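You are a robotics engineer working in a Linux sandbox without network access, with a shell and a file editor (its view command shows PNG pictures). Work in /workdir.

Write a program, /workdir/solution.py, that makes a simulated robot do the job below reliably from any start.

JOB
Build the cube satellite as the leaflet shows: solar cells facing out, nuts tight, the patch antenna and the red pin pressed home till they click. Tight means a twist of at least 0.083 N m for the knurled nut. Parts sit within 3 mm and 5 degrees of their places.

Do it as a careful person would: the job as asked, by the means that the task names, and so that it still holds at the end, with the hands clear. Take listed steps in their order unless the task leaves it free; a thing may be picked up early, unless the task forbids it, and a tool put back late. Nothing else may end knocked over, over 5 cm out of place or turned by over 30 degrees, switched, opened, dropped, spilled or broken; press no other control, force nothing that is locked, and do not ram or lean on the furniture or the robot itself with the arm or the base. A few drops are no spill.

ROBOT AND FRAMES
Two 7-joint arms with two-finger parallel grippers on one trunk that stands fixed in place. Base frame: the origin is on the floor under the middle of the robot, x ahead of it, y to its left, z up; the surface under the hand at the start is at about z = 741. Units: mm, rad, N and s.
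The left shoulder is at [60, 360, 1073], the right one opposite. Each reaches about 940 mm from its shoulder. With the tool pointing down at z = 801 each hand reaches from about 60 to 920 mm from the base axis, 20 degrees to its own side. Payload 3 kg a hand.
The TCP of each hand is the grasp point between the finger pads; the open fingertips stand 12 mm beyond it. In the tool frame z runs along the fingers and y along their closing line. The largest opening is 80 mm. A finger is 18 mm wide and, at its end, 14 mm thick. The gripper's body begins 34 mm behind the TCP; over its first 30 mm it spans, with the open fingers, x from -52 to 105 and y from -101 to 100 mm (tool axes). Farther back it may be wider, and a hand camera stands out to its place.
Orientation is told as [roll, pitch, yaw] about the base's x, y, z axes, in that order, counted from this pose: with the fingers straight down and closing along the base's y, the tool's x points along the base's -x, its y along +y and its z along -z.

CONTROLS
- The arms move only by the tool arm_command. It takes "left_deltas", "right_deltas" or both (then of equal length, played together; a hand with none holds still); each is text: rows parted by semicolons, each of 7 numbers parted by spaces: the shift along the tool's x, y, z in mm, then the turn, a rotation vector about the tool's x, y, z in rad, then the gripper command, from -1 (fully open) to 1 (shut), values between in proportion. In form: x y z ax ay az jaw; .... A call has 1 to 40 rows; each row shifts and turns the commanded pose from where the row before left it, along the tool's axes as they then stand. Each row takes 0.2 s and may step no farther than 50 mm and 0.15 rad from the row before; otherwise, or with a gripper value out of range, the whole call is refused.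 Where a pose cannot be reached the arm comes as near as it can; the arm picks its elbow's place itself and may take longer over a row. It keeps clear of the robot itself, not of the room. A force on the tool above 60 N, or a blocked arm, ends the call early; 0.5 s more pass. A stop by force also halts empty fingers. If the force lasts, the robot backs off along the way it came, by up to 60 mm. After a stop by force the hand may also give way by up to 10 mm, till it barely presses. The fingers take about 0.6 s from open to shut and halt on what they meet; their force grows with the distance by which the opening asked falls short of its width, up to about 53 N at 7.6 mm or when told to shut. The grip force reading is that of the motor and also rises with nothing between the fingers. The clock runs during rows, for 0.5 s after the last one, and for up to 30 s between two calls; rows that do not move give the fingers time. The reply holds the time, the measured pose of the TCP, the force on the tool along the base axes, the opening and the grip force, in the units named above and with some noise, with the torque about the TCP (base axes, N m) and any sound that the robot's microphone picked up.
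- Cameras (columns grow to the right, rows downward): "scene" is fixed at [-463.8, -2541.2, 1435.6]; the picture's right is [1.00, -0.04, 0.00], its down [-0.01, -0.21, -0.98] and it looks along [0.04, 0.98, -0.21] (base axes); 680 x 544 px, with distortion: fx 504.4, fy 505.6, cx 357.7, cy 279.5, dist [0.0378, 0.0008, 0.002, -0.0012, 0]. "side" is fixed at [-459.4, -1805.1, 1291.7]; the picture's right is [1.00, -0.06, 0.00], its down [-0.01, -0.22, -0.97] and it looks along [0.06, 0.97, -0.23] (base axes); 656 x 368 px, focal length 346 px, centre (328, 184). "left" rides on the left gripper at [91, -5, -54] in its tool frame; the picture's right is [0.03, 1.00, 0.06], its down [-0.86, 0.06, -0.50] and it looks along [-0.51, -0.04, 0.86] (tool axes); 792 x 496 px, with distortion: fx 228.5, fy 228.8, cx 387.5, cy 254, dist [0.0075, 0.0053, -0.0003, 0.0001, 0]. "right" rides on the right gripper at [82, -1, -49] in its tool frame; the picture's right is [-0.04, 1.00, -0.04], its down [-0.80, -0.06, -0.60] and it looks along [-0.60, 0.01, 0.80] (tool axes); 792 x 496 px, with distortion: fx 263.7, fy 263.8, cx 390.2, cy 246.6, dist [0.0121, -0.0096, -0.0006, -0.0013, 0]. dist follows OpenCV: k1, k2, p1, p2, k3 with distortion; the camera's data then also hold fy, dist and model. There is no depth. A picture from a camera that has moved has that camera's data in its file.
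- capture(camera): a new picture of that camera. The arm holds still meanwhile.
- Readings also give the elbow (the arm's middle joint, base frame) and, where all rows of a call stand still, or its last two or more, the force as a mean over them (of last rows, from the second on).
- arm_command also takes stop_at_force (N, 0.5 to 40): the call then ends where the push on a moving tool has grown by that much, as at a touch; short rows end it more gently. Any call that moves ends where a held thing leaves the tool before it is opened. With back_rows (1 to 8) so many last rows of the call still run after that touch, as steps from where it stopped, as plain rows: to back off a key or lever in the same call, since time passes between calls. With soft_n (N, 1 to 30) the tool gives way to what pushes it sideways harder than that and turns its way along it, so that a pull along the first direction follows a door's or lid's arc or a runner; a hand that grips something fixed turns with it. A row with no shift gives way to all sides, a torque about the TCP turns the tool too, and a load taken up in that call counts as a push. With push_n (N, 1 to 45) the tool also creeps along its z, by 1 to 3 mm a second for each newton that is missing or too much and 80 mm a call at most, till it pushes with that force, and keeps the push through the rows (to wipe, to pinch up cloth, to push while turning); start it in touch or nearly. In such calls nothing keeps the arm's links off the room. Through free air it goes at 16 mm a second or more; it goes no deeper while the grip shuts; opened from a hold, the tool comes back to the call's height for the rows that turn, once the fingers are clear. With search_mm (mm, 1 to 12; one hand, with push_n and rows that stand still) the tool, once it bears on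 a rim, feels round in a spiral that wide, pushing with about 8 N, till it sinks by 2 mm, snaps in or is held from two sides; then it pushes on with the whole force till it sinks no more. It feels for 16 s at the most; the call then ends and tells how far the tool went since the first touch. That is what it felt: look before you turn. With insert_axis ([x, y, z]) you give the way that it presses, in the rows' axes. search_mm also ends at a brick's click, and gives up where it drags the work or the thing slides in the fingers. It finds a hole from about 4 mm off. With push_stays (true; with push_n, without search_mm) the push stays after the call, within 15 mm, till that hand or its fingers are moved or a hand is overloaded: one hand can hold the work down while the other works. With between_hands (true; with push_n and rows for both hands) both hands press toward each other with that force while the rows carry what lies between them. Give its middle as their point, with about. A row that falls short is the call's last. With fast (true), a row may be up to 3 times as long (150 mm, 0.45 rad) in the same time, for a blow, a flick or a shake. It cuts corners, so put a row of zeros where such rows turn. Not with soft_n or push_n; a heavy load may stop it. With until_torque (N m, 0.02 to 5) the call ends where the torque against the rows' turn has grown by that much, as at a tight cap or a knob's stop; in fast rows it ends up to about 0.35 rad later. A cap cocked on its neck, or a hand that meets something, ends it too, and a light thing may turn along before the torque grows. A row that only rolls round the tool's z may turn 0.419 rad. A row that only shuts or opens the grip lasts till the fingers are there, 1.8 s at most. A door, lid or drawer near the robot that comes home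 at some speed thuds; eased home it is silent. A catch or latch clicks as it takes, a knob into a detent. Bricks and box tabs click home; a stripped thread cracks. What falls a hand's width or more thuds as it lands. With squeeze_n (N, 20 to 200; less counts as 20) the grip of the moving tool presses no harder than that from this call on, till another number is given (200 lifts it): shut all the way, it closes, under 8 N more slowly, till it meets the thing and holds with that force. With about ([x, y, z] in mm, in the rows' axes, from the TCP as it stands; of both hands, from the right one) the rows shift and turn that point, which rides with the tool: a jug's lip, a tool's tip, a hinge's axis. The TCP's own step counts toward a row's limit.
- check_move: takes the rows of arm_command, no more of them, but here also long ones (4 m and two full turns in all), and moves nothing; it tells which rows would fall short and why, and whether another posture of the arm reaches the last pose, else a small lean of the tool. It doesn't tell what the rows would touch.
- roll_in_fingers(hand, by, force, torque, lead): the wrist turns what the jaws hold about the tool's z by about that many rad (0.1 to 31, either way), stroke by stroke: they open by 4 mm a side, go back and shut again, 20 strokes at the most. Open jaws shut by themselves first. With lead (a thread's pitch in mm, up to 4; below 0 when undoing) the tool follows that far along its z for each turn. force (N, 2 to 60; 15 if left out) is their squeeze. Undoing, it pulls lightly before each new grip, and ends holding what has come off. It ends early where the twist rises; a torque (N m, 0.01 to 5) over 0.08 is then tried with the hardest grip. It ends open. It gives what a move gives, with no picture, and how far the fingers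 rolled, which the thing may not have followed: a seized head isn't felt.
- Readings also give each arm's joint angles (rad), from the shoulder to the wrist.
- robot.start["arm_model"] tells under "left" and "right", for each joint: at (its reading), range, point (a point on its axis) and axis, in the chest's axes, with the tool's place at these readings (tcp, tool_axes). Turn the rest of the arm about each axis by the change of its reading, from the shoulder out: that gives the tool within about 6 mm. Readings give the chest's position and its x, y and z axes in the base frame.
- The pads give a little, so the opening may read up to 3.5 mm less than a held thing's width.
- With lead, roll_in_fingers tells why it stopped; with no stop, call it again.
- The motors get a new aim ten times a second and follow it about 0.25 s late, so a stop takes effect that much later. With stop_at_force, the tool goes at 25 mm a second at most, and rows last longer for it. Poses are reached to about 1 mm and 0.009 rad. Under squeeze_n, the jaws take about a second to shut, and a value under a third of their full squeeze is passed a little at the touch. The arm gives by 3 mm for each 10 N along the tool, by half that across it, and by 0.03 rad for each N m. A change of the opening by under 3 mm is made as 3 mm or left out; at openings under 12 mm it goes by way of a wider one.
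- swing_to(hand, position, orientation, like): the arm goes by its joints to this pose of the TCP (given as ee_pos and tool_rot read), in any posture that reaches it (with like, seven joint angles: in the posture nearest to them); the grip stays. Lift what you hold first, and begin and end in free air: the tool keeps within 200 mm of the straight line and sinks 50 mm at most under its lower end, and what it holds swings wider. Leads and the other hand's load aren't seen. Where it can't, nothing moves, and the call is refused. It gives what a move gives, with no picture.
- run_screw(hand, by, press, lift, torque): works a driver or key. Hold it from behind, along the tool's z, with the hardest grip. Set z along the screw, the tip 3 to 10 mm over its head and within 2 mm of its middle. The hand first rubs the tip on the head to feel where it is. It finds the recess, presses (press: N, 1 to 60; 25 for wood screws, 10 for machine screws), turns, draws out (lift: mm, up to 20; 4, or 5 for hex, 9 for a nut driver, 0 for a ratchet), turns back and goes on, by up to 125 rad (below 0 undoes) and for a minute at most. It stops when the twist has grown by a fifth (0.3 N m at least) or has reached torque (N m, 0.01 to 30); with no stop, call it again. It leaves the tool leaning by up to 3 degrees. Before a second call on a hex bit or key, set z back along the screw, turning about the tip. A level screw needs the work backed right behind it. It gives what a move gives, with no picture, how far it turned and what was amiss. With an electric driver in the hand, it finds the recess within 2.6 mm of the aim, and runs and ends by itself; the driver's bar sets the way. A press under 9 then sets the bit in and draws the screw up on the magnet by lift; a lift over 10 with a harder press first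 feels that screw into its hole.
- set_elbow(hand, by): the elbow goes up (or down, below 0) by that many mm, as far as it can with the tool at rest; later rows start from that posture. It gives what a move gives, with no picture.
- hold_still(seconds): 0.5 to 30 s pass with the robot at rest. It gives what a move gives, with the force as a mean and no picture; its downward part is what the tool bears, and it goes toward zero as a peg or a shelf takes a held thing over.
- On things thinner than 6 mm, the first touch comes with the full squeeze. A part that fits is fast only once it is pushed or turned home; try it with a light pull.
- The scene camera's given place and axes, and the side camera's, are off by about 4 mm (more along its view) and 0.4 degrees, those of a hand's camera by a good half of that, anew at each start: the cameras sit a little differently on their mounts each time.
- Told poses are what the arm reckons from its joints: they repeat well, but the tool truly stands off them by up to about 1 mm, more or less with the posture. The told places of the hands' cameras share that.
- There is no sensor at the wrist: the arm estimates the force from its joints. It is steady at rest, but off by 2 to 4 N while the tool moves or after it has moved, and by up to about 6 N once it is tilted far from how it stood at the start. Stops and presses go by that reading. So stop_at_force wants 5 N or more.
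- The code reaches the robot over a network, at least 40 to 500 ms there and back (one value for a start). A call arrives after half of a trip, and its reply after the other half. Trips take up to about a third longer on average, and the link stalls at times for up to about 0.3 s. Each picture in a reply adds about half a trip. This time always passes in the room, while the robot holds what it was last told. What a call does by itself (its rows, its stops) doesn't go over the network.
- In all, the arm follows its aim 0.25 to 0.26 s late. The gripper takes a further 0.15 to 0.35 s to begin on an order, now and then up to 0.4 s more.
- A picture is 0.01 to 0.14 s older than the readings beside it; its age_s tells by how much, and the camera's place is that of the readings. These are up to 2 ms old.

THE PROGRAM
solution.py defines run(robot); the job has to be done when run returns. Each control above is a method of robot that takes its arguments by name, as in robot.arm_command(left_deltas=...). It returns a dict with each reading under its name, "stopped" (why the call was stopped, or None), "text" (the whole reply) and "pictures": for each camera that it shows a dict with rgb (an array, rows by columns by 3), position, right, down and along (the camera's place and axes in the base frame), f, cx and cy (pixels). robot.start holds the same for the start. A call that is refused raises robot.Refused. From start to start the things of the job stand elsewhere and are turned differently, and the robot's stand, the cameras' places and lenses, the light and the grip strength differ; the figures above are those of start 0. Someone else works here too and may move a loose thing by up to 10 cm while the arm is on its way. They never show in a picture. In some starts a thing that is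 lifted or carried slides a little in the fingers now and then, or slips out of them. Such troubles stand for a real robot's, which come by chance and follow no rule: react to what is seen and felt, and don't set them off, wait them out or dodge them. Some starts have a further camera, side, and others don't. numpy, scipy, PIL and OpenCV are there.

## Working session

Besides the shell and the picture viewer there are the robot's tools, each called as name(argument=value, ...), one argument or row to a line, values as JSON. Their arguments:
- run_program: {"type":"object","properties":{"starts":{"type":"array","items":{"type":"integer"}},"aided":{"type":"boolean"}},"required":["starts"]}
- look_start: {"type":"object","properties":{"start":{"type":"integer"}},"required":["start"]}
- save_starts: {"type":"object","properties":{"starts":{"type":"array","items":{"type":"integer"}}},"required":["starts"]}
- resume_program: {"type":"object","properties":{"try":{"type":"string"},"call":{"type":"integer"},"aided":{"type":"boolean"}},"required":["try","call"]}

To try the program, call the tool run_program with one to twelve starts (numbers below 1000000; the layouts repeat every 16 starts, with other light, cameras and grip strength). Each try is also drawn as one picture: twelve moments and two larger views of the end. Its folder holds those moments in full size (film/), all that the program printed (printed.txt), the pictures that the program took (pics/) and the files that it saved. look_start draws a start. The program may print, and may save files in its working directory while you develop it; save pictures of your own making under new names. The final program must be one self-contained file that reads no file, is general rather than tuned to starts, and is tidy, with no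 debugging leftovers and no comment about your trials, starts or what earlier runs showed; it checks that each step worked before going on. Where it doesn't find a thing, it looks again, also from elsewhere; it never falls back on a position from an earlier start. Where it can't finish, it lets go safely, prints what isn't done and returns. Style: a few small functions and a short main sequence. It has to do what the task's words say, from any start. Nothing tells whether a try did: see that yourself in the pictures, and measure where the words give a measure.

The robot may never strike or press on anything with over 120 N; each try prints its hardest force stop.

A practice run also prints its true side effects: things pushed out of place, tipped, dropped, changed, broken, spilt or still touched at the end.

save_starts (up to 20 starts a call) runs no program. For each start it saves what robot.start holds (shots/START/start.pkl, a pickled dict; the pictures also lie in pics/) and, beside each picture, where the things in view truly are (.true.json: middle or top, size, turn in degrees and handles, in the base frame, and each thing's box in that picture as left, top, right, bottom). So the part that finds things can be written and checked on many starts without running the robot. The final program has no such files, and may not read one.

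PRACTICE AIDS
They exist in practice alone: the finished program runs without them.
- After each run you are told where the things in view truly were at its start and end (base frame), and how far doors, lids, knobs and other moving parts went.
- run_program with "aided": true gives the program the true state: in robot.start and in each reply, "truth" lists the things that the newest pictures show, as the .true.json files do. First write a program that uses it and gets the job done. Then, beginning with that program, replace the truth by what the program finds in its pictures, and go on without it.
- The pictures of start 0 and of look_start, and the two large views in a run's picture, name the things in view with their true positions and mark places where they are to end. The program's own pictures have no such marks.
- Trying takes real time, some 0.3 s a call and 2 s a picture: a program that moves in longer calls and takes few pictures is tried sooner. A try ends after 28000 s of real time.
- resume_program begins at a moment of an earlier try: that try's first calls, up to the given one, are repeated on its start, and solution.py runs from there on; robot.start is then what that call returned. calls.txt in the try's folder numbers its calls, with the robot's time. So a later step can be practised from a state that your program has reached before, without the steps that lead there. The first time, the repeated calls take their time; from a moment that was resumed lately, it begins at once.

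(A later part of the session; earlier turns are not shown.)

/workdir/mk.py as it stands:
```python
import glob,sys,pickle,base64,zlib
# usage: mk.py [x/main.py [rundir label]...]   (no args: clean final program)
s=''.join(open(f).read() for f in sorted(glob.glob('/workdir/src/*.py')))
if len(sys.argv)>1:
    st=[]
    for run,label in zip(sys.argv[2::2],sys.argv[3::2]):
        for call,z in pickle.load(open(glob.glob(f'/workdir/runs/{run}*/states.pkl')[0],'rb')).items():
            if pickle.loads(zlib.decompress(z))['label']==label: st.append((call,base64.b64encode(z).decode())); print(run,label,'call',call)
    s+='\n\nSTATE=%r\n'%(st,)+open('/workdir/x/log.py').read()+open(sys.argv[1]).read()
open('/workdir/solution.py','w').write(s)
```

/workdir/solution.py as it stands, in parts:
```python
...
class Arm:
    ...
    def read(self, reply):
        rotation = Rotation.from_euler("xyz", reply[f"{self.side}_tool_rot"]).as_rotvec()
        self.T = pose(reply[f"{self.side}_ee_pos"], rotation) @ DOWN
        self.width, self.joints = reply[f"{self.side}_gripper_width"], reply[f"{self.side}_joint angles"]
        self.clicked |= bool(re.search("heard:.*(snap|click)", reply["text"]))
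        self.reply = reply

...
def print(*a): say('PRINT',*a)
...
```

```bash
cd /workdir; cat src/d_parts.py src/f_find.py src/g_bench.py
```

```text
# ---------------------------------------------------------------- the kit at its nominal size, each part as it lies

RODS = np.array([(-33, 30), (33, 34), (-33, -30), (33, -26)], float)
ROD_TIP, RAIL_TOP = 128.0, 120.7
SLOTS = [shift(0, y, 4.6) for y in (-31, 4, 39, 73)]
QUARTERS = [spin(k * np.pi / 2) for k in range(4)]


def on_side(height, middle=0.0):
    """Tips an upright part over, so that its axis lies along x at that height."""
    return shift(z=height) @ spin(np.pi / 2, Y) @ shift(z=-middle)


def frame_shape():
    frame = Shape(3).box((-64.4, 64.4), (-64.4, 64.4), (0, 6.8)).rect((-50, 50), (-50, 50), 16.1)
    frame.solid((-50, 50), (-50, 50), (6.8, 16.1)).join(Shape(1.5).box((-23.7, 23.7), (37.3, 42.2), (16.1, 20.3), True))
    rail = Shape(1).solid((42, 50), (42, 50), (16.1, RAIL_TOP - 8))
    for span in (41.4, 44.6), (44.6, 49.8):
        rail.rect(span, span, RAIL_TOP).solid(span, span, (16.1, RAIL_TOP))
    for quarter, (x, y) in zip(QUARTERS, RODS):
        frame.join(rail, quarter).join(Shape(1.5).drum(x, y, 4.25, (16.1, 20.3), True))
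        frame.barrel(x, y, 1.8, (20.3, ROD_TIP - 3)).solid((x - 1, x + 1), (y - 1, y + 1), (ROD_TIP - 3, ROD_TIP))
    return frame


def plate_shape(half, notch, zs, plain):
    side = Shape(2).solid((0, half), (-notch, notch), zs)
    for z, seen in zip(zs, (1, -plain)):
        side.line((half, -notch, z), (half, notch, z), seen * X)
        for sign in (-1, 1):
            side.line((notch, sign * notch, z), (half, sign * notch, z), seen * sign * Y)
    plate = Shape(1.2)
    for quarter in QUARTERS:
        plate.join(side, quarter)
    return plate


def board_shape(header):
    board = plate_shape(44, 40, (0, 1.8), True).join(Shape(2).box((-23.9, 23.9), (37.3, 42.5), (1.8, header), True))
    for x, y in RODS:
        board.ring(x, y, 2, 4.65).ring(x, y, 2, 2.25)
    return board


def battery_shape():
    cells = Shape(2).barrel(-9.5, 12.3, 9.4, (-30, 30)).barrel(9.5, 12.3, 9.4, (-30, 30))
    holder = Shape(2).rect((-19.8, 19.8), (-30.9, 30.9), 1.8, 1).solid((-19.8, 19.8), (-30.9, 30.9), (1.8, 11))
    return board_shape(29.3).join(cells, spin(np.pi / 2, X)).join(holder)


def chip_shape(header, x, y, plain):
    return board_shape(header).join(Shape(2).box((-x, x), (-y, y), (1.8, 15.5), plain))


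def deck_shape():
    deck = plate_shape(50, 40.9, (26.9, 30.4), False).join(Shape(2).drum(0, 0, 21.2, (30.4, 41.6)))
    deck.rect((-2.85, 2.85), (-2.85, 2.85), 48.9).solid((-2.85, 2.85), (-2.85, 2.85), (41.6, 48.9))
    deck.drum(0, -36, 5.9, (30.4, 35.9)).ring(0, -36, 35.9, 3.7)
    for x, y in RODS:
        deck.ring(x, y, 30.4, 2.2).solid((x - 4, x + 4), (y - 4, y + 4), (0, 27))
    return deck


def spacer_shape():
    spacer = Shape(1.5).solid((-3, 3), (-26, 26), (0, 23.6))
    for side in (-1, 1):
        spacer.ring(0, 30 * side, 27.6, 5).ring(0, 30 * side, 27, 2.35).line((3 * side, -24, 23.6), (3 * side, 24, 23.6))
        spacer.solid((-4, 4), (26 * side, 34 * side), (0, 27))
    return spacer


def lying_spacer_shape():
    upright = Shape(1.5).solid((-3, 3), (-26, 26), (4, 23.6))
    for y, z in (-30, 4), (30, 23.6):
        upright.barrel(0, y, 4.9, (0, 27.6)).ring(0, y, 0, 4.9).ring(0, y, 27.6, 4.9).line((-3, -25, z), (-3, 25, z))
    return Shape().join(upright, on_side(5, 13.8))


def panel_shape():
    flat = Shape(2).solid((-43, 43), (0.9, 92.8), (-1, 1)).line((-27, 87.3, 1), (27, 87.3, 1), Z)
    for side, y in (-1, 1), (1, 92.7):
        flat.line((35.7 * side, 15, 1), (35.7 * side, 79, 1), Z).line((35.7 * side, 79, 1), (27.4 * side, 87.3, 1), Z)
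        for radius in (-1, 1):
            flat.line((42.9 * side, 2, 0), (42.9 * side, 92, 0), radius=radius).line((-42, y, 0), (42, y, 0), radius=radius)
    return Shape().join(flat, spin(np.pi / 2, X))


def rack_shape(emptied):
    rack = Shape(3).box((-49.8, 49.8), (-90, 90), (0, 4.3), True).solid((-30, 30), (-50, 90), (4.3, 24.3))
    for slot in SLOTS[:emptied]:
        rack.join(Shape(6).line((-30, -0.5, 19.7), (30, -0.5, 19.7)).line((-30, 2.5, 19.7), (30, 2.5, 19.7)), slot)
    for slot in SLOTS[emptied:]:
        rack.join(Shape().solid((-46, 46), (-4, 4), (0, 94)), slot)
    return rack.join(Shape(1.5).ring(0, -74.6, 24.3, 8.9).ring(0, -74.6, 24.3, 2.7).solid((-6, 6), (-81, -68), (0, 24)))


def nut_shape():
    shank = Shape(2).ring(0, 0, 0, 4.8, 1).barrel(0, 0, 4.8, (0, 7.3))
    return Shape(1).ring(0, 0, 16.8, 7.5).ring(0, 0, 16.8, 2.2).solid((-6, 6), (-6, 6), (7.3, 16.8)).join(shank)


def upturned_nut_shape():
    return Shape(1).drum(0, 0, 7.6, (0, 9.5)).ring(0, 0, 16.8, 4.8).ring(0, 0, 16.8, 2.4).barrel(0, 0, 4.8, (9.5, 16.8))


def lying_nut_shape():
    upright = Shape(1).ring(0, 0, 0, 4.8).barrel(0, 0, 4.8, (0, 7.3)).drum(0, 0, 7.8, (7.3, 16.8))
    return Shape().join(upright, on_side(7.7, 9))


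def patch_shape():
    return Shape(1.5).box((-12.5, 12.5), (-12.5, 12.5), (0, 11.8))


def pin_shape():
    upright = Shape(1).barrel(0, 0, 2.2, (5, 20)).barrel(0, 0, 7, (-20.5, 2.5))
    return Shape().join(upright.ring(0, 0, -21.3, 6.5).ring(0, 0, 3.9, 6.5), on_side(7))


def above(value, limit):
    """A soft value > limit."""
    return np.clip(0.5 + (value / (limit + 1e-3) - 1) / 0.2, 0, 1)


def gold(r, g, b):
    return above(r, 1.35 * b) * above(g, 1.2 * b) * above(g, 0.55 * r)


def red(r, g, b):
    return above(r, 1.7 * g) * above(r, 1.4 * b)


def green(r, g, b):
    return above(g, 1.2 * r) * above(g, 0.98 * b)


def blue(r, g, b):
    return above(b, 1.3 * r) * above(b, 1.1 * g)


def grey(r, g, b):
    return above(np.minimum(np.minimum(r, g), b) + 5, 0.75 * np.maximum(np.maximum(r, g), b))


def white(r, g, b):
    return grey(r, g, b) * above(g, 85)


def spots(xs, ys):
    return np.array([(x, y) for x in xs for y in ys], float)


@dataclass(eq=False)
class Kind:
    """level: height of the outline to look for. turns: how often in a turn that outline repeats, and the part itself.

    spots: places at that level which have the colour. grips: (x, y, height of the fingertips, yaw, width).
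    fall: for a part that has fallen over, its usual axes in those in which it lies.
    """
    name: str
    count: int
    shape: Shape
    level: float
    turns: tuple
    colour: callable
    spots: np.ndarray
    grips: list
    fall: np.ndarray = field(default_factory=pose)


ACROSS = np.pi / 2
ROUND = np.arange(12) * np.pi / 12
CORNERS = np.vstack([spots((-39, -26, 26, 39), (-18, 18)), spots((-18, 18), (-39, -26, 26, 39))])
FRAME = Kind("frame", 1, frame_shape(), 11, (4, 1), grey, 1.46 * CORNERS,
             [(x, y, tips, yaw, width) for tips in (98, 111)
              for x, y, yaw, width in ((-29, 0, 0, 64), (29, 4, 0, 64), (0, -24, 1.63, 70), (0, 28, 1.63, 70))])
RACK = Kind("rack", 1, rack_shape(0), 3, (1, 1), white, spots((-44, -22, 22, 44), (-84, -72)),
            [*((0, -75, 11, yaw, 17.6) for yaw in ROUND), *((0, y, 11, ACROSS, 60) for y in (-41, -13, 22))])
BATTERY = Kind("battery board", 1, battery_shape(), 2, (4, 1), green, CORNERS,
               [(0, 0, 4.5, ACROSS, 39.6), (0, 40, 22.5, 0, 5.2)])
COMPUTER = Kind("computer board", 1, chip_shape(29.3, 17.9, 17.9, True), 2, (4, 1), blue, CORNERS,
                [(0, 0, 5, ACROSS, 35.8), (0, 40, 19.5, 0, 5.2)])
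RADIO = Kind("radio board", 1, chip_shape(10.8, 18.8, 19.8, False), 2, (4, 1), red, CORNERS,
             [(0, 0, 5, ACROSS, 37.6)])
DECK = Kind("antenna deck", 1, deck_shape(), 30, (4, 1), gold, CORNERS, [(0, 0, 33, yaw, 42.4) for yaw in ROUND[3:10]])
SATELLITE = replace(FRAME, grips=[(0, 0, 116.6, yaw, 42.4) for yaw in ROUND[5:8]])
SPACER = Kind("spacer bar", 4, spacer_shape(), 25, (2, 2), grey, spots([0], range(-20, 21, 5)),
              [(0, 0, 10, ACROSS, 6), (3, 0, 10, 0, 70), (-3, 0, 10, 0, 70)])
PANEL = Kind("solar panel", 4, panel_shape(), 94, (2, 1), green, spots(range(-40, 41, 8), [0]), [(0, 0, 81, 0, 2)])
NUT = Kind("knurled nut", 4, nut_shape(), 17, (36, 36), gold, spots((-3, 3), (-3, 3)), [(0, 0, 10.5, yaw, 16) for yaw in ROUND])
PATCH = Kind("patch antenna", 1, patch_shape(), 12, (4, 4), white, spots((-9, 0, 9), (-9, 0, 9)),
             [(*aside * spin(yaw)[:2, 0], tips, yaw, 25) for yaw in (0, ACROSS) for aside, tips in ((0, 3), (-6, 3), (6, 3), (0, 9))])
PIN = Kind("red pin", 1, pin_shape(), 7, (1, 1), red, spots((-18, -12, -6, 0), (-3, 3)),
           [(-12, 0, 1.5, 0, 14), (-16, 0, 1.5, 0, 14), *((-9, 0, 1.5, yaw, 27) for yaw in (-0.9, -0.5, 0.5, 0.9)),
            *((0, y, 1.5, yaw, 44) for yaw in ROUND[5:8] for y in (-4, 0, 4))])
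UPTURNED_NUT = Kind(NUT.name, 4, upturned_nut_shape(), 13, (36, 36), gold, spots((-4, 4), (-4, 4)),
                    [(0, 0, 1.5, yaw, 16) for yaw in ROUND[::3]], pose(16.8 * Z, np.pi * Y))
LYING_NUT = Kind(NUT.name, 4, lying_nut_shape(), 8, (10, 1), gold, spots((-3, 3), (-2, 2)),
                 [(9, 0, 1.5, 0, 16), *((1, 0, 1.5, yaw, 22) for yaw in ROUND[3::3])], on_side(7.7, 9))
LYING_SPACER = Kind(SPACER.name, 4, lying_spacer_shape(), 7, (2, 2), grey, spots((-5, 5), (-18, 0, 18)),
                    [(10, 0, 1, 0, 70), (0, 0, 1, ACROSS, 20)], on_side(5, 13.8))
FALLEN = UPTURNED_NUT, LYING_NUT, LYING_SPACER


# ---------------------------------------------------------------- finding things in views from above

CELL = 2.0
GRID = np.stack(np.meshgrid(np.arange(420, 1060, CELL), np.arange(-680, 680, CELL), [0.0], indexing="ij"), -1)[:, :, 0]


def cells(points):
    """The grid's indices under the points."""
    index = np.rint((points[..., :2] - GRID[0, 0, :2]) / CELL).astype(int)
    return tuple(np.moveaxis(np.clip(index, 0, np.array(GRID.shape[:2]) - 1), -1, 0))


def from_above(view, z):
    """The picture laid on the grid at that height, and how well it shows each cell."""
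    uv = view.pixels(GRID + z * Z)
    sight = view.T[:3, 3] - GRID - z * Z
    weight = view.sample(uv, view.clear) * np.maximum(sight[..., 2], 0) ** 3 / norm(sight) ** 5
    return view.sample(uv), (1e5 * weight).astype(np.float32)


def stencil(kind, yaw, scale):
    """The kind's edges and coloured spots from above, to be laid over a grain and a colour map."""
    edges = kind.shape.edges
    edges = edges[(abs(edges[:, 2] - kind.level) < 7.5) & (abs(edges[:, 5]) < 0.7)]
    points = edges[:, :3] + edges[:, 9:] * np.cross(edges[:, 3:6], Z)
    half = int(scale * norm(points[:, :2]).max() / CELL) + 3
    image = np.zeros((2 * half + 1, 2 * half + 1, 3), np.float32)
    copies = kind.turns[0] // kind.turns[1]
    for k in range(copies):
        R = spin(yaw + 2 * np.pi * k / kind.turns[0])[:2, :2]
        twice = 2 * np.arctan2(*(edges[:, 3:5] @ R.T).T) + np.pi
        for places, values in ((points[:, :2], np.c_[np.cos(twice), np.sin(twice), 0 * twice]), (kind.spots, Z)):
            index = np.rint(scale * places @ R.T / CELL).astype(int) + half
            np.add.at(image, tuple(index.T), values / len(places) / copies)
    return cv2.GaussianBlur(image, (0, 0), 0.5)


def likely_poses(kind, views, floor, scale, number, allowed=True):
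    """The poses on the floor, with their scores, in which the kind's outline and colour match best."""
    total, weights = 0, 1e-3
    for view in views:
        image, weight = from_above(view, floor + scale * kind.level)
        total = total + weight[..., None] * np.dstack([grain_of(image), kind.colour(*cv2.split(image))])
        weights = weights + weight[..., None]
    maps = cv2.split((total / weights).astype(np.float32))
    period = 2 * np.pi / kind.turns[0]
    yaws = np.linspace(0, period, int(period * norm(kind.shape.edges[:, :2]).mean() / 3) + 1, endpoint=False)
    scores = []
    for yaw in yaws:
        a, b, colour = (cv2.filter2D(m, -1, s) for m, s in zip(maps, cv2.split(stencil(kind, yaw, scale))))
        scores.append((a + b) * np.minimum(colour, 0.7) * allowed)
    score, best = np.max(scores, 0), np.argmax(scores, 0)
    peaks = np.argwhere((score == ndimage.maximum_filter(score, 5)) & (score > 0.4 * score.max()) & (score > 0.005))
    found = [(score[i, j], pose(GRID[i, j] + floor * Z, yaws[best[i, j]] * Z)) for i, j in peaks]
    return sorted(found, key=lambda one: -one[0])[:number]


def best_views(views, point, number=3):
    def merit(view):
        sight = view.T[:3, 3] - point
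        return view.sees(point + 25 * np.array([X, Y, -X, -Y, 0 * Z])).mean() * sight[2] ** 3 / norm(sight) ** 5
    return sorted(views, key=merit)[-number:]


def is_seen(thing, views, others=()):
    """Whether the thing fits the views together or, since these may disagree by some mm, clearly fits them one by one."""
    alone = (fit(thing, [view], STANDING, NEAR, others).support for view in best_views(views, thing.T[:3, 3]))
    return thing.support > SEEN or np.median([*alone]) > SEEN + 0.1


def colour_share(thing, views, others):
    """How many of the thing's spots show its colour, in the view that shows most."""
    kind = thing.kind
    points = thing.at(np.c_[kind.spots, np.full(len(kind.spots), kind.level)])
    shares = [kind.colour(*view.sample(view.pixels(points)[None])[0].T)[view.sees(points, others)] for view in views]
    return max(share.sum() / max(len(share), 1) for share in shares)


def footprint(things, margin):
    mask = np.zeros(GRID.shape[:2], np.uint8)
    for thing in things:
        corners = cells(thing.at(thing.shape.corners))
        cv2.fillConvexPoly(mask, cv2.convexHull(np.int32(corners).T[:, ::-1].copy()), 1)
    return distance_to(mask) <= margin


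def distance_to(mask):
    return CELL * cv2.distanceTransform((mask == 0).astype(np.uint8), cv2.DIST_L2, 5).clip(0, 1e3)


def bare_mat(views, table):
    """The cells in which the table's blue mat is seen, and the cells of the whole mat."""
    seen, weights = 0, 1e-3
    for view in views:
        image, weight = from_above(view, table)
        light = image.sum(2) + 1
        hue = image / light[..., None]
        bluish = (weight > 0.1 * weight.max()) & (hue[..., 2] > 1.15 * hue[..., 0])
        if bluish.sum() > 2000:
            mat = np.median(hue[bluish], 0)
            alike = (norm(hue - mat) < 0.5 * norm(mat - 1 / 3)) & (light > 0.55 * np.median(light[bluish]))
            seen, weights = seen + weight * alike, weights + weight
    bare = ndimage.binary_opening(seen / weights > 0.2, iterations=2)
    labels, _ = ndimage.label(bare)
    bare &= np.bincount(labels.ravel())[labels] > 3000
    outline = cv2.convexHull(np.int32(np.argwhere(bare)[:, ::-1]))
    return bare, cv2.fillConvexPoly(np.zeros(bare.shape, np.uint8), outline, 1) > 0


# ---------------------------------------------------------------- what is known of the table and the things on it

SLACK = 4.0
LOOSE_KINDS = (RACK, DECK, RADIO, BATTERY, COMPUTER, PATCH, NUT, SPACER, PIN)


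@dataclass
class Bench:
    """used: the parts that are built in, in the frame's nominal axes. bare, mat, ground: maps on the grid."""
    table: float = 755.0
    frame: Thing = None
    loose: list = field(default_factory=list)
    used: list = field(default_factory=list)
    bare: np.ndarray = None
    mat: np.ndarray = None
    ground: np.ndarray = 0.0
    rack_home: np.ndarray = None
    slack: float = 0.0

    @property
    def scale(self):
        return self.frame.scale

    @property
    def rack(self):
        if not self.all_of(RACK):
            raise Trouble("the rack is not to be seen")
        return self.all_of(RACK)[0]

    def draft(self):
        """A copy to plan with, which allows for the frame and the rack ending a little off their planned places."""
        return replace(self, frame=replace(self.frame), loose=[*map(replace, self.loose)], used=[*self.used], slack=SLACK)

    def things(self, *without):
        return [thing for thing in (self.frame, *self.loose) if thing not in without]

    def all_of(self, kind):
        return [thing for thing in self.loose if thing.kind.name == kind.name]

    def built_in(self, kind):
        return sum(part.kind.name == kind.name for part in self.used)

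    def missing(self, kind):
        return kind.count - len(self.all_of(kind)) - self.built_in(kind)

    def single_out_panel(self):
        """Makes the foremost panel in the rack a thing of its own."""
        slot, self.rack.shape = SLOTS[self.built_in(PANEL)], rack_shape(self.built_in(PANEL) + 1)
        self.loose.append(Thing(PANEL.shape, self.rack.T @ shift(*self.scale * slot[:3, 3]), self.scale, PANEL))

    def build_in(self, part, seat):
        self.loose.remove(part)
        self.used.append(replace(part, T=seat))
        self.frame.shape = Shape().join(self.frame.shape).join(part.shape, seat, edges=part.kind not in (PANEL, NUT, PIN))

    def find_frame(self, views):
        """Finds the empty frame, whose size and foot give the kit's scale and the table's height."""
        poses = [found for z in range(729, 754, 6) for found in likely_poses(FRAME, views, z, 0.96, 2)]
        tries = []
        for _, T in sorted(poses, key=lambda one: -one[0])[:4]:
            near = best_views(views, T[:3, 3])
            for scale in (0.92, 0.96, 1.0):
                tries.append(fit(Thing(frame_shape(), T, scale, FRAME), near, (5, 5, 5, 1e-4, 1e-4, 0.1, 0.02)))
        best = best_of(tries)
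        near = best_views(views, best.T[:3, 3])
        tries = [fit(replace(best, T=best.T @ turn), near, (5, 5, 5, 1e-4, 1e-4, 0.1, 0.02)) for turn in QUARTERS]
        self.frame = best_of(tries)
        self.table = self.frame.T[2, 3]
        return self.frame.support > SEEN

    def find_frame_again(self, views):
        """Finds the frame by its foot or, once that is on, by the deck."""
        mark = next((part for part in self.used if part.kind is DECK), Thing(None, np.eye(4), kind=FRAME))
        height, frame = self.scale * mark.T[2, 3], self.frame
        poses = likely_poses(mark.kind, views, self.table + height, self.scale, 3, self.mat)
        tries = [fit(replace(frame, T=T), best_views(views, T[:3, 3]))
                 for T in [frame.T, *(shift(z=-height) @ T @ turn for _, T in poses for turn in QUARTERS)]]
        best = max(tries, key=lambda one: one.support - 0.02 * abs(yaw_of(inv(frame.T) @ one.T)))
        if is_seen(best, views):
            frame.T = best.T

    def find_loose(self, views, kept=()):
        former, self.loose = self.loose, [*kept]
        self.bare, self.mat = bare_mat(views, self.table)
        for kind in LOOSE_KINDS:
            self.find(kind, views, former)

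    def map_trays(self):
        """Wide things that hide the mat are trays with a floor and a rim if parts lie on them, else rise like the leaflet."""
        standing = footprint([thing for thing in self.things() if thing.T[2, 3] < self.table + 2], 4)
        inside = distance_to(self.bare | standing | ~self.mat)
        wide, _ = ndimage.label((distance_to(inside > 68) < 100) & (inside > 0))
        trays = np.isin(wide, [wide[cells(thing.T[:3, 3])] for thing in self.loose])
        self.ground = (wide > 0) * np.where(trays, np.where(inside < 9, 11, 4), 5 + 1.5 * inside)

    def place_of(self, seat):
        """A pose that is given in the frame's nominal axes, in the base's."""
        return self.frame.T @ pose(self.scale * seat[:3, 3], turn_of(seat))

    def seat_at(self, place):
        seat = inv(self.frame.T) @ place
        return pose(seat[:3, 3] / self.scale, turn_of(seat))

    def room_under(self, points, things, aimed_at=None):
        """By how much the points could sink before one of them touches something."""
        room = (points[:, 2] - self.table - self.ground[cells(points)]).min()
        for thing in things:
            low, high = thing.shape.boxes.transpose(1, 2, 0)
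            near = points[points[:, 2] < thing.T[2, 3] + high[2].max() + room]
            margin = 1.5 + self.slack * (thing.kind in (FRAME, RACK) and thing is not aimed_at)
            near = near[np.hypot(*(near[:, :2] - thing.T[:2, 3]).T) < thing.shape.radius + 2 * margin]
            if len(near):
                x, y, z = thing.local(near).T[..., None]
                over = (x > low[0] - margin) & (x < high[0] + margin) & (y > low[1] - margin) & (y < high[1] + margin)
                room = np.min(thing.scale * (z - high[2])[over], initial=room)
        return room

    def floor_under(self, thing):
        around = footprint([thing], 10) & ~footprint([thing], 3)
        return self.table + 4 * (self.bare[around].mean() < 0.3)

    def sightings(self, kind, views, former):
        """Things of the kind, each with its merit, where the views suggest one or one lay before."""
        near_mat = distance_to(self.mat) <= 60 * (kind.name in (NUT.name, PIN.name))
        allowed = near_mat & (GRID[..., 0] < 1000) & (self.ground < 12) & ~footprint(self.things(), 2)
        poses = likely_poses(kind, views, self.table + 2, self.scale, 2 * self.missing(kind) + 2, allowed)
        poses += [(1.25 * best, thing.T) for best, _ in poses[:1] for thing in former if thing.kind is kind and thing.support]
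        shape = rack_shape(self.built_in(PANEL)) if kind is RACK else kind.shape
        for score, T in poses:
            T = shift(z=self.floor_under(Thing(shape, T, self.scale)) - T[2, 3]) @ T
            for k in range(kind.turns[0] // kind.turns[1]):
                thing = Thing(shape, T @ spin(2 * np.pi * k / kind.turns[0]), self.scale, kind)
                thing = fit(thing, best_views(views, T[:3, 3]), reaches=FAR[1:], others=self.things())
                yield score * thing.support, thing

    def find(self, kind, views, former):
        """Adds the things of the kind, standing or fallen, that the views show and that are not known yet."""
        kinds = [one for one in (kind, *FALLEN) if one.name == kind.name and self.missing(kind)]
        seen = sorted((seen for one in kinds for seen in self.sightings(one, views, former)), key=lambda seen: -seen[0])
        for _, first in seen:
            rivals = [thing for _, thing in seen if thing.kind is not first.kind and norm((thing.T - first.T)[:2, 3]) < 8]
            thing = best_of([first, *rivals])
            known = self.things()
            if (self.missing(kind) and not footprint(known, 2)[cells(thing.T[:3, 3])]
                    and colour_share(thing, views, known) > 0.4 and is_seen(thing, views, known)):
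                self.loose.append(thing)
```

```bash
cd /workdir; cat src/h_plan.py
```

```text
# ---------------------------------------------------------------- the leaflet's steps, and how to take the parts

@dataclass(eq=False)
class Step:
    """seats: equally good end poses in the frame's axes. entry: how far above them the part first meets its guide.

    bite: how far it has to be led on from there before it may be let go.
    """
    kind: Kind
    seats: list
    entry: float
    bite: float = 11.0


def threaded(kind, z, x=0.0, y=0.0, bite=11.0):
    turns = min(kind.turns[1], 12)
    return Step(kind, [shift(x, y, z) @ spin(2 * np.pi * k / turns) for k in range(turns)], ROD_TIP - z, bite)


def storey(board, z):
    return [threaded(board, z), threaded(SPACER, z + 1.6, -33, 0), threaded(SPACER, z + 1.6, 33, 4)]


STACK = [*storey(BATTERY, 22), *storey(COMPUTER, 51.6), threaded(RADIO, 81.2)]
WALLS = 4 * [Step(PANEL, [turn @ shift(0, -47.1, 16.1) for turn in QUARTERS], RAIL_TOP - 16.1)]
TOP = [threaded(DECK, 83.6), *(threaded(NUT, 114, x, y, 4) for x, y in RODS),
       Step(PIN, [shift(0, -36, 124.5) @ spin(2 * yaw) @ spin(np.pi / 2, Y) @ shift(z=-7) for yaw in ROUND], 17, 8.5),
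       Step(PATCH, [shift(z=126.3) @ turn for turn in QUARTERS], 5.4, 3)]
STEPS = STACK + WALLS + TOP
GAP = 4.0


@dataclass
class Grip:
    """tool: the tool's pose in the part's axes. goal: the part's pose at the end."""
    arm: Arm
    part: Thing
    tool: np.ndarray
    width: float
    goal: np.ndarray
    cost: float

    @property
    def opening(self):
        return min(max(self.width + 2 * GAP, 12.5), 80)

    def skin(self, T):
        return self.arm.skin(T @ self.tool, self.opening)


@lru_cache
def holds(kind, scale):
    """The tool's poses in the axes of such a part, with the widths there and how awkward they are."""
    found = []
    for (x, y, tips, yaw, width), half, lean in product(kind.grips, (0, np.pi), np.radians(range(-45, 46, 9))):
        place = scale * np.array([x, y, tips]) + (12 * np.cos(lean) + 9 * abs(np.sin(lean))) * Z
        found.append((shift(*place) @ spin(yaw + half) @ spin(lean, Y) @ DOWN, scale * width,
                      10 * abs(lean) + np.hypot(x, y) / 10 + (tips - kind.grips[0][2]) / 4 + abs(width - kind.grips[0][4]) / 20))
    return [np.array(column) for column in zip(*found)]


def grips(bench, arms, part, goals):
    """The ways within reach to take the part and bring it to one of the goals, the easiest first."""
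    tools, widths, awkward = holds(SATELLITE if part.kind is FRAME and bench.built_in(NUT) else part.kind, part.scale)
    found = []
    for arm, goal in product(arms, goals):
        starts, ends = part.T @ tools, goal @ tools
        cost = (awkward + arm.strain(starts, bench.slack) + arm.strain(ends, bench.slack) + 10 * (1 + ends[:, 2, 2])
                + arm.wrist(starts)[0] / 1000)
        found += [Grip(arm, part, tools[i], widths[i], goal, cost[i])
                  for i in np.flatnonzero(np.isfinite(cost) & (ends[:, 2, 2] < -0.69))]
    return sorted(found, key=lambda grip: grip.cost)


def roomy_grips(bench, arms, part, goals, lift=0.0):
    """The grips with room for the hand, both at the part and that far above the goal."""
    others = bench.things(part)
    for grip in grips(bench, arms, part, goals):
        if (bench.room_under(grip.skin(part.T), [part, *others], part) > 0.5
                and bench.room_under(grip.skin(grip.goal), others, bench.frame if lift else None) > -lift):
            yield grip


def grip_for(bench, arms, step, parts=None):
    """The easiest grip by which the step can be done, or None."""
    seats = [seat for seat in step.seats if all(norm((seat - part.T)[:3, 3]) > 1 for part in bench.used)]
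    lift = bench.scale * step.entry - step.bite - 4
    choices = [next(roomy_grips(bench, arms, part, [bench.place_of(seat @ inv(part.kind.fall)) for seat in seats], lift), None)
               for part in parts or bench.all_of(step.kind)]
    return min(filter(None, choices), key=lambda grip: grip.cost, default=None)


# ---------------------------------------------------------------- bringing things within reach

@contextmanager
def imagined(thing, T):
    thing.T, real = T, thing.T
    try:
        yield
    finally:
        thing.T = real


def soles(thing, poses):
    """For each of the poses, points that cover the thing's underside."""
    corners = thing.scale * thing.shape.corners
    sole = lattice(*np.linspace(corners.min(0), corners.max(0), 15).T[:2], [0])
    return sole @ poses[:, :3, :3].transpose(0, 2, 1) + poses[:, None, :3, 3]


def effort(thing, poses):
    return norm(soles(thing, poses) - soles(thing, thing.T[None])).mean(1)


def shoulder_distances(arms, poses):
    return np.array([norm(poses[:, :2, 3] - arm.shoulder[:2]) for arm in arms])


def poses_on_mat(bench, thing, turns, pitch):
    """Poses of the thing all over the mat, turned from its own by these angles."""
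    places = GRID[::pitch, ::pitch][bench.mat[::pitch, ::pitch]] + bench.table * Z
    poses = np.tile([spin(yaw_of(thing.T) + turn) for turn in np.radians(turns)], (len(places), 1, 1, 1))
    poses[..., :3, 3] = places[:, None]
    return poses.reshape(-1, 4, 4)


def free_poses(bench, arms, thing, blocked=False):
    """Poses within reach to put the thing down in, the roomy and near ones first."""
    poses = poses_on_mat(bench, thing, (-30, 0, 30) if thing.kind in (FRAME, RACK) else range(-180, 180, 45), 25)
    poses = poses[(shoulder_distances(arms, poses).min(0) < 840) & (abs(poses[:, 1, 3]) < 590)]
    free = distance_to(footprint(bench.things(thing), 0) | (bench.ground > 0) | ~bench.mat | blocked)
    room = free[cells(soles(thing, poses))].min(1)
    cost = effort(thing, poses) + 4 * np.maximum(90 - room, 0) + 3 * np.maximum(shoulder_distances(arms, poses).min(0) - 740, 0)
    return poses[room > 10][cost[room > 10].argsort()][:500]


def clearance(bench, grip):
    """How much room there is under the hand and the part on the level way to the goal."""
    way = between(grip.part.T, grip.goal, 13)
    if not all(np.isfinite(grip.arm.strain(T @ grip.tool)) for T in way):
        return -np.inf
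    swept = np.vstack(soles(grip.part, way))
    points = [swept[~footprint([grip.part], 4)[cells(swept)]], *map(grip.skin, way)]
    return bench.room_under(np.vstack(points), bench.things(grip.part))


def can_take(bench, arms, thing):
    return any(roomy_grips(bench, arms, thing, [thing.T]))


def must_slide(bench, thing):
    """The rack and the half-built frame would tilt in the fingers if they were lifted."""
    return thing.kind is RACK or (thing.kind is FRAME and len(bench.used) > 0 and not bench.built_in(NUT))


def grip_to(bench, arms, thing, goal):
    """The grip by which the thing can be slid or carried to the goal, or None."""
    least = -1 if must_slide(bench, thing) else -np.inf
    return next((grip for grip in roomy_grips(bench, arms, thing, [goal]) if clearance(bench, grip) > least), None)


def carry_to(bench, arms, thing, poses, useful=lambda: True):
    """The grip that brings the thing to the first of the poses in which it is useful."""
    for T in poses if can_take(bench, arms, thing) else []:
        with imagined(thing, T):
            if not useful() or (footprint([thing], 3) & footprint(bench.things(thing), 0)).any():
                continue
        if grip := grip_to(bench, arms, thing, T):
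            return grip
    raise Trouble(f"there is no way to bring the {thing.kind.name} to a better place")


def make_room(bench, arms, part, lane):
    """The grip that moves the frame or the rack, whichever keeps the hands from the part."""
    def useful():
        return can_take(replace(bench, slack=SLACK), arms, part)

    with imagined(bench.frame, np.eye(4)):
        thing, blocked = (bench.frame, lane) if useful() else (bench.rack, False)
    return carry_to(bench, arms, thing, free_poses(bench, arms, thing, blocked), useful)


def readying(bench, arms, step):
    """Yields the grips, if any are needed, that make a part for the step lie so that it can be taken as the step needs."""
    if grip_for(bench, arms, step):
        return
    if step.kind is PANEL or not bench.all_of(step.kind):
        raise Trouble(f"there is no {step.kind.name} to be taken")
    part, lane = bench.all_of(step.kind)[0], lane_to(bench.rack, bench.rack_home)
    if not can_take(bench, arms, part):
        yield make_room(bench, arms, part, lane)
    poses = free_poses(bench, arms, part, lane)
    if part.kind is UPTURNED_NUT:
        yield carry_to(bench, arms, part, [T @ pose(16 * Z, 1.1 * Y) @ turn for T in poses[:150] for turn in QUARTERS])
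    elif not grip_for(bench, arms, step):
        yield carry_to(bench, arms, part, poses, lambda: grip_for(bench, arms, step, [part]))


def lane_to(rack, goal):
    return footprint([replace(rack, T=T) for T in between(rack.T, goal, 13)], 0)


def rack_goals(bench, arms):
    """Poses to which the rack can be slid so that its panels are in reach."""
    rack, goals = bench.rack, []
    free = distance_to((bench.ground > 0) | ~bench.mat) + 10 * footprint([rack], 2)
    poses = np.concatenate([[rack.T], poses_on_mat(bench, rack, range(-72, 73, 12), 7)])
    for slot in SLOTS[bench.built_in(PANEL):]:
        far = shoulder_distances(arms, poses @ shift(*rack.scale * slot[:3, 3])).min(0)
        poses = poses[far < np.where(effort(rack, poses) > 0, 778, 788)]
    for T in poses[effort(rack, poses).argsort()]:
        way = between(rack.T, T, 13)
        if free[cells(soles(rack, way))].min() > 6 and all(effort(replace(rack, T=T), old[None]) > 25 for old in goals):
            goals.append(T)
            if len(goals) == 60:
                break
    return goals


def arrangements(bench, arms):
    """Stands for the frame that both arms reach, each with a goal for the rack; the likely best first."""
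    frame, rack = bench.frame, bench.rack
    stands = np.concatenate([[frame.T], poses_on_mat(bench, frame, range(-45, 45, 15), 5)])
    stands = stands[shoulder_distances(arms, stands).max(0) < 780]
    under, moved = cells(soles(frame, stands)), effort(frame, stands)
    parts = distance_to(footprint(bench.things(frame, rack), 0))
    base = (np.maximum(shoulder_distances(arms, stands).max(0) - 725, 0) ** 2 / 100 + 0.01 * moved + 6 * (moved > 0)
            + 0.05 * np.maximum(90 - parts[under].min(1), 0))
    plans = []
    for T in rack_goals(bench, arms):
        lane = lane_to(rack, T)
        room = distance_to(lane | (bench.ground > 0) | ~bench.mat)[under].min(1)
        cost = base + 150 / (room + 0.1) + 0.03 * effort(rack, T[None]) + 8 * (np.minimum(parts[under].min(1), parts[lane].min()) < 10)
        for _ in range(4):
            stand = stands[cost.argmin()]
            repeats = sum(norm((stand - plan[1])[:3, 3]) < 30 for plan in plans)
            plans.append((cost.min() + repeats, stand, T))
            cost[norm((stands - stand)[:, :3, 3]) < 45] = np.inf
    return sorted(plans, key=lambda plan: plan[0])


def rearranging(bench, arms, stand, goal):
    """Yields the grips, one after the other, that bring the frame to the stand and the rack to its goal."""
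    frame, rack, wary = bench.frame, bench.rack, replace(bench, slack=SLACK)
    lane = lane_to(rack, goal)
    needed = lane | footprint([replace(frame, T=stand)], 0)

    def handy(frame_at=stand, rack_at=goal):
        early = any(step.kind is part.kind for step in STACK)
        with imagined(frame, frame_at), imagined(rack, rack_at if early else rack.T):
            return can_take(wary, arms, part)

    def frame_aside(useful):
        return carry_to(bench, arms, frame, [stand, *free_poses(bench, arms, frame, lane)], useful)

    for part in bench.things(frame, rack):
        if (footprint([part], 10) & needed).any() or (not handy() and handy(np.eye(4), rack.T)):
            if not handy(frame.T, rack.T):
                yield frame_aside(lambda: can_take(wary, arms, part))
            yield carry_to(bench, arms, part, free_poses(bench, arms, part, needed), handy)
    for tolerance in 1, 5, 8:
        if effort(rack, goal[None]) > tolerance:
            if (footprint([frame], 3) & lane).any() or not grip_to(bench, arms, rack, goal):
                yield frame_aside(lambda: grip_to(wary, arms, rack, goal))
            yield grip_to(bench, arms, rack, goal)
    if effort(frame, stand[None]) > 6:
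        yield carry_to(bench, arms, frame, [stand])


def rack_is_away(bench):
    return bench.rack_home is not None and all(effort(rack, bench.rack_home[None]) > 15 for rack in bench.all_of(RACK))


def tidying(bench, arms):
    """Yields the grips that bring the emptied rack back: at once if its way is free, else after the last step."""
    emptied, last = (len(bench.used) == len(steps) for steps in (STACK + WALLS, STEPS))
    if rack_is_away(bench) and (last or (emptied and grip_to(bench, arms, bench.rack, bench.rack_home))):
        yield from rearranging(bench, arms, bench.frame.T, bench.rack_home)


def rehearse(bench, arms, stand, goal):
    """How hard the rest of the job would be with this arrangement."""
    bench, cost = bench.draft(), 0.0
    for nut in bench.all_of(NUT):
        nut.kind = NUT
    try:
        for grip in rearranging(bench, arms, stand, goal):
            far = effort(grip.part, grip.goal[None])[0] / 100 - clearance(bench, grip) / 5
            grip.part.T, cost = grip.goal, cost + 3 + far * (grip.part.kind is FRAME)
        for step in STEPS[len(bench.used):]:
            if step.kind is PANEL:
                bench.single_out_panel()
            for grip in readying(bench, arms, step):
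                grip.part.T, cost = grip.goal, cost + 3 + grip.cost
            grip = grip_for(bench, arms, step)
            bench.build_in(grip.part, bench.seat_at(grip.goal))
            cost += grip.cost
            for grip in tidying(bench, arms):
                grip.part.T, cost = grip.goal, cost + 20 * (grip.part is not bench.rack)
    except Trouble:
        return 1e4 - 100 * len(bench.used)
    return cost


def best_arrangement(bench, arms):
    plans, costs = arrangements(bench, arms)[:30], []
    for cost, *plan in plans:
        if sum(one < 1e3 for one in costs) == 10 or cost + 3 * (len(STEPS) - len(bench.used)) > min(costs, default=np.inf):
            break
        costs.append(cost + rehearse(bench, arms, *plan))
    if not costs:
        raise Trouble("there is no room for the frame and the rack within reach")
    return plans[np.argmin(costs)][1:]
```

```bash
cd /workdir; cp -r src src_ctx11; python3 mk.py; python3 -c "
import ast,sys
s=open('solution.py').read(); t=ast.parse(s)
names={n.id for n in ast.walk(t) if isinstance(n,ast.Name) and isinstance(n.ctx,ast.Load)}|{n.attr for n in ast.walk(t) if isinstance(n,ast.Attribute)}
defs=[n.name for n in ast.walk(t) if isinstance(n,(ast.FunctionDef,ast.ClassDef))]
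print('unused defs',[d for d in defs if d not in names])
top=[x.id for n in t.body if isinstance(n,ast.Assign) for tg in n.targets for x in ast.walk(tg) if isinstance(x,ast.Name)]
print('unused consts',[d for d in top if d not in names])
print(max(map(len,s.splitlines())), len(s.splitlines()))
import solution
"; grep -n "open(\|pickle\|truth" solution.py
```

```text
unused defs ['run', '__init__', '__init__', '__init__', '__init__']
unused consts []
135 1712
```

run_program(
  starts=[90,91,92,93],
  aided=false,
)

```text
start 90: the program ran to its end; ended at 1818 s after 795 calls; force stops 0; side effects: none; picture: runs/041_start90/film.png
truly, at the start (base frame, mm): satellite frame middle [717.0, 72.0, 796.0], turned -101.0 degrees; battery board middle [780.0, 251.0, 751.0], turned -86.0 degrees; spacer bar middle [857.0, -320.0, 751.0], turned -123.0 degrees; spacer bar middle [834.0, -350.0, 751.0], turned -122.0 degrees; computer board middle [692.0, 400.0, 751.0], turned 179.0 degrees; spacer bar middle [811.0, -393.0, 751.0], turned -126.0 degrees; spacer bar middle [772.0, -408.0, 751.0], turned 59.0 degrees; radio board middle [643.0, 295.0, 745.0], turned -98.0 degrees; antenna deck middle [829.0, 391.0, 761.0], turned 132.0 degrees; solar panel middle [723.0, -111.0, 784.0], turned -92.0 degrees; solar panel middle [757.0, -112.0, 784.0], turned -92.0 degrees; solar panel middle [792.0, -113.0, 784.0], turned -92.0 degrees; solar panel middle [827.0, -114.0, 784.0], turned -92.0 degrees; knurled nut middle [777.0, -273.0, 745.0], turned 1.0 degrees; knurled nut middle [766.0, -300.0, 745.0], turned -43.0 degrees; knurled nut middle [740.0, -325.0, 745.0], turned -89.0 degrees
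truly, at the end (base frame, mm): satellite frame middle [654.0, 60.0, 796.0], turned -89.0 degrees; battery board middle [654.0, 60.0, 769.0], turned -89.0 degrees; spacer bar middle [658.0, 27.0, 800.0], turned -89.0 degrees; spacer bar middle [654.0, 92.0, 800.0], turned 91.0 degrees; computer board middle [654.0, 60.0, 799.0], turned -89.0 degrees; spacer bar middle [659.0, 28.0, 770.0], turned 91.0 degrees; spacer bar middle [654.0, 92.0, 770.0], turned -89.0 degrees; radio board middle [655.0, 60.0, 822.0], turned -89.0 degrees; antenna deck middle [655.0, 60.0, 840.0], turned -89.0 degrees; solar panel middle [608.0, 59.0, 796.0], turned -89.0 degrees; solar panel middle [655.0, 14.0, 796.0], turned 1.0 degrees; solar panel middle [654.0, 107.0, 796.0], turned -179.0 degrees; solar panel middle [701.0, 61.0, 796.0], turned 91.0 degrees; knurled nut middle [629.0, 27.0, 855.0], turned 4.0 degrees; knurled nut middle [624.0, 92.0, 855.0], turned -12.0 degrees; knurled nut middle [689.0, 28.0, 855.0], turned -77.0 degrees
Trouble: the red pin is not where it was expected

start 91: the program ran to its end; ended at 2067 s after 766 calls; force stops 0; side effects: none; picture: runs/041_start91/film.png
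truly, at the start (base frame, mm): satellite frame middle [695.0, 53.0, 813.0], turned -28.0 degrees; battery board middle [675.0, 418.0, 768.0], turned 26.0 degrees; spacer bar middle [828.0, -247.0, 767.0], turned 86.0 degrees; spacer bar middle [860.0, -290.0, 767.0], turned -98.0 degrees; computer board middle [823.0, 264.0, 768.0], turned 37.0 degrees; spacer bar middle [851.0, -328.0, 767.0], turned -89.0 degrees; spacer bar middle [868.0, -370.0, 767.0], turned -113.0 degrees; radio board middle [686.0, 281.0, 761.0], turned -168.0 degrees; antenna deck middle [840.0, 411.0, 778.0], turned -49.0 degrees; solar panel middle [713.0, -125.0, 801.0], turned -88.0 degrees; solar panel middle [748.0, -124.0, 801.0], turned -88.0 degrees; solar panel middle [783.0, -123.0, 801.0], turned -88.0 degrees; solar panel middle [818.0, -121.0, 801.0], turned -88.0 degrees; knurled nut middle [766.0, -266.0, 761.0], turned -64.0 degrees; knurled nut middle [783.0, -302.0, 761.0], turned 151.0 degrees; knurled nut middle [775.0, -340.0, 761.0], turned -162.0 degrees
truly, at the end (base frame, mm): satellite frame middle [667.0, 58.0, 813.0], turned -1.0 degrees; battery board middle [668.0, 58.0, 786.0], turned -1.0 degrees; spacer bar middle [635.0, 59.0, 787.0], turned 179.0 degrees; spacer bar middle [635.0, 59.0, 817.0], turned 179.0 degrees; computer board middle [668.0, 58.0, 815.0], turned -1.0 degrees; spacer bar middle [701.0, 61.0, 787.0], turned -1.0 degrees; spacer bar middle [700.0, 61.0, 817.0], turned -1.0 degrees; radio board middle [668.0, 59.0, 839.0], turned -1.0 degrees; antenna deck middle [667.0, 58.0, 857.0], turned -1.0 degrees; solar panel middle [666.0, 12.0, 813.0], turned -1.0 degrees; solar panel middle [668.0, 105.0, 813.0], turned 179.0 degrees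; solar panel middle [620.0, 59.0, 813.0], turned -91.0 degrees; solar panel middle [714.0, 57.0, 813.0], turned 89.0 degrees; knurled nut middle [701.0, 91.0, 871.0], turned -40.0 degrees; knurled nut middle [699.0, 32.0, 871.0], turned 110.0 degrees; knurled nut middle [633.0, 29.0, 872.0], turned 173.0 degrees
Trouble: the computer board is not where it was expected
Trouble: the antenna deck is not where it was expected

start 92: the program ran to its end; ended at 2311 s after 897 calls; force stops 0; side effects: none; picture: runs/041_start92/film.png
truly, at the start (base frame, mm): satellite frame middle [699.0, 77.0, 800.0], turned 110.0 degrees; battery board middle [750.0, 293.0, 756.0], turned -90.0 degrees; spacer bar middle [814.0, -236.0, 755.0], turned 102.0 degrees; spacer bar middle [858.0, -269.0, 755.0], turned 82.0 degrees; computer board middle [626.0, 449.0, 756.0], turned -60.0 degrees; spacer bar middle [843.0, -319.0, 755.0], turned 126.0 degrees; spacer bar middle [869.0, -365.0, 755.0], turned 118.0 degrees; radio board middle [604.0, 320.0, 749.0], turned 113.0 degrees; antenna deck middle [757.0, 460.0, 765.0], turned 153.0 degrees; solar panel middle [763.0, -67.0, 788.0], turned -98.0 degrees; solar panel middle [797.0, -71.0, 788.0], turned -98.0 degrees; solar panel middle [832.0, -76.0, 788.0], turned -98.0 degrees; solar panel middle [866.0, -81.0, 788.0], turned -98.0 degrees; knurled nut middle [760.0, -252.0, 749.0], turned 16.0 degrees; knurled nut middle [796.0, -302.0, 749.0], turned 113.0 degrees; knurled nut middle [794.0, -331.0, 749.0], turned 59.0 degrees
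truly, at the end (base frame, mm): satellite frame middle [623.0, 100.0, 800.0], turned 87.0 degrees; battery board middle [623.0, 100.0, 773.0], turned 87.0 degrees; computer board middle [623.0, 100.0, 803.0], turned 87.0 degrees; spacer bar middle [621.0, 133.0, 804.0], turned 88.0 degrees; radio board middle [623.0, 100.0, 826.0], turned 87.0 degrees; antenna deck middle [623.0, 100.0, 844.0], turned 87.0 degrees; solar panel middle [625.0, 146.0, 800.0], turned 177.0 degrees; solar panel middle [577.0, 102.0, 800.0], turned -93.0 degrees; solar panel middle [621.0, 53.0, 800.0], turned -3.0 degrees; solar panel middle [670.0, 98.0, 800.0], turned 87.0 degrees; knurled nut middle [592.0, 69.0, 858.0], turned -96.0 degrees; knurled nut middle [650.0, 131.0, 858.0], turned -7.0 degrees; knurled nut middle [591.0, 134.0, 858.0], turned 35.0 degrees; knurled nut middle [651.0, 66.0, 858.0], turned -4.0 degrees; patch antenna middle [766.0, -358.0, 747.0], turned 150.0 degrees; safety pin middle [658.0, 99.0, 860.0], turned -8.0 degrees
Trouble: the red pin is not where it was expected
Trouble: the red pin is not where it was expected
Trouble: the red pin is not where it was expected
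Trouble: the patch antenna is not in the fingers
Trouble: the patch antenna is not in the fingers
Trouble: the patch antenna is not in the fingers
Trouble: the patch antenna is not in the fingers
Trouble: the patch antenna is not in the fingers
Trouble: the patch antenna is not in the fingers
Stopped: the troubles do not end
Not done: patch antenna

start 93: the program ran to its end; ended at 1745 s after 793 calls; force stops 0; side effects: none; picture: runs/041_start93/film.png
truly, at the start (base frame, mm): satellite frame middle [630.0, -12.0, 794.0], turned -15.0 degrees; battery board middle [851.0, 212.0, 750.0], turned 99.0 degrees; spacer bar middle [789.0, -276.0, 749.0], turned 89.0 degrees; spacer bar middle [833.0, -306.0, 749.0], turned 101.0 degrees; computer board middle [708.0, 384.0, 750.0], turned -80.0 degrees; spacer bar middle [835.0, -357.0, 749.0], turned 118.0 degrees; spacer bar middle [834.0, -399.0, 749.0], turned -85.0 degrees; radio board middle [703.0, 221.0, 744.0], turned 138.0 degrees; antenna deck middle [856.0, 358.0, 760.0], turned 153.0 degrees; solar panel middle [798.0, -150.0, 783.0], turned -60.0 degrees; solar panel middle [828.0, -133.0, 783.0], turned -60.0 degrees; solar panel middle [858.0, -115.0, 783.0], turned -60.0 degrees; solar panel middle [887.0, -99.0, 783.0], turned -60.0 degrees; knurled nut middle [728.0, -277.0, 744.0], turned -3.0 degrees; knurled nut middle [728.0, -366.0, 744.0], turned -163.0 degrees; knurled nut middle [752.0, -407.0, 744.0], turned 170.0 degrees
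truly, at the end (base frame, mm): satellite frame middle [658.0, 11.0, 794.0], turned -7.0 degrees; battery board middle [658.0, 11.0, 768.0], turned -7.0 degrees; spacer bar middle [690.0, 10.0, 798.0], turned -7.0 degrees; spacer bar middle [626.0, 14.0, 769.0], turned 173.0 degrees; computer board middle [658.0, 10.0, 797.0], turned -7.0 degrees; spacer bar middle [690.0, 10.0, 769.0], turned 173.0 degrees; spacer bar middle [626.0, 14.0, 798.0], turned -7.0 degrees; radio board middle [658.0, 10.0, 819.0], turned -7.0 degrees; antenna deck middle [658.0, 10.0, 837.0], turned -7.0 degrees; solar panel middle [652.0, -35.0, 794.0], turned -7.0 degrees; solar panel middle [664.0, 56.0, 794.0], turned 173.0 degrees; solar panel middle [703.0, 5.0, 794.0], turned 83.0 degrees; solar panel middle [613.0, 16.0, 794.0], turned -97.0 degrees; knurled nut middle [694.0, 39.0, 851.0], turned -87.0 degrees; knurled nut middle [630.0, 44.0, 851.0], turned 106.0 degrees; knurled nut middle [622.0, -14.0, 851.0], turned 90.0 degrees
```

```bash
cd /workdir; ls runs/041_start92 runs/041_start92/pics | tail -40; tail -75 runs/041_start92/calls.txt | cut -c1-200
```

```text
884_left.json
884_left.png
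886_left.json
886_left.png
889_right.json
889_right.png
891_right.json
891_right.png
894_right.json
894_right.png
904_left.json
904_left.png
906_left.json
906_left.png
910_right.json
910_right.png
912_right.json
912_right.png
914_right.json
914_right.png
925_left.json
925_left.png
927_left.json
927_left.png
930_right.json
930_right.png
932_right.json
932_right.png
935_right.json
935_right.png
945_left.json
945_left.png
947_left.json
947_left.png
950_right.json
950_right.png
952_right.json
952_right.png
954_right.json
954_right.png
823 2058.7 s capture
824 2062.3 s arm_command
825 2064.7 s arm_command
826 2064.9 s capture
827 2067.4 s arm_command
828 2067.7 s capture
829 2103.0 s arm_command
830 2103.2 s capture
831 2105.1 s arm_command
832 2106.9 s arm_command
833 2108.4 s arm_command
834 2109.9 s arm_command
835 2111.2 s arm_command
836 2112.9 s arm_command
837 2114.8 s arm_command
838 2119.4 s arm_command
839 2122.1 s arm_command
840 2122.2 s capture
841 2124.8 s arm_command
842 2125.0 s capture
843 2127.8 s arm_command
844 2129.9 s swing_to
845 2132.8 s arm_command
846 2133.0 s capture
847 2135.4 s arm_command
848 2135.6 s capture
849 2164.4 s arm_command
850 2164.6 s capture
851 2166.4 s arm_command
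852 2168.3 s arm_command
853 2169.9 s arm_command
854 2171.6 s arm_command
855 2172.8 s arm_command
856 2174.8 s arm_command
857 2176.7 s arm_command
858 2181.1 s arm_command
859 2186.3 s swing_to
860 2189.3 s arm_command
861 2189.5 s capture
862 2191.8 s arm_command
863 2192.0 s capture
864 2196.5 s arm_command
865 2199.1 s arm_command
866 2199.3 s capture
867 2201.9 s arm_command
868 2202.1 s capture
869 2234.9 s arm_command
870 2235.1 s capture
871 2236.4 s arm_command
872 2238.3 s arm_command
873 2239.8 s arm_command
874 2241.3 s arm_command
875 2242.6 s arm_command
876 2244.3 s arm_command
877 2246.2 s arm_command
878 2248.8 s arm_command
879 2251.4 s arm_command
880 2251.6 s capture
881 2254.8 s arm_command
882 2254.9 s capture
883 2258.5 s arm_command
884 2261.1 s arm_command
885 2261.3 s capture
886 2263.9 s arm_command
887 2264.1 s capture
888 2294.9 s arm_command
889 2295.1 s capture
890 2296.4 s arm_command
891 2298.3 s arm_command
892 2299.8 s arm_command
893 2301.3 s arm_command
894 2302.6 s arm_command
895 2304.5 s arm_command
896 2306.4 s arm_command
897 2310.9 s arm_command
```

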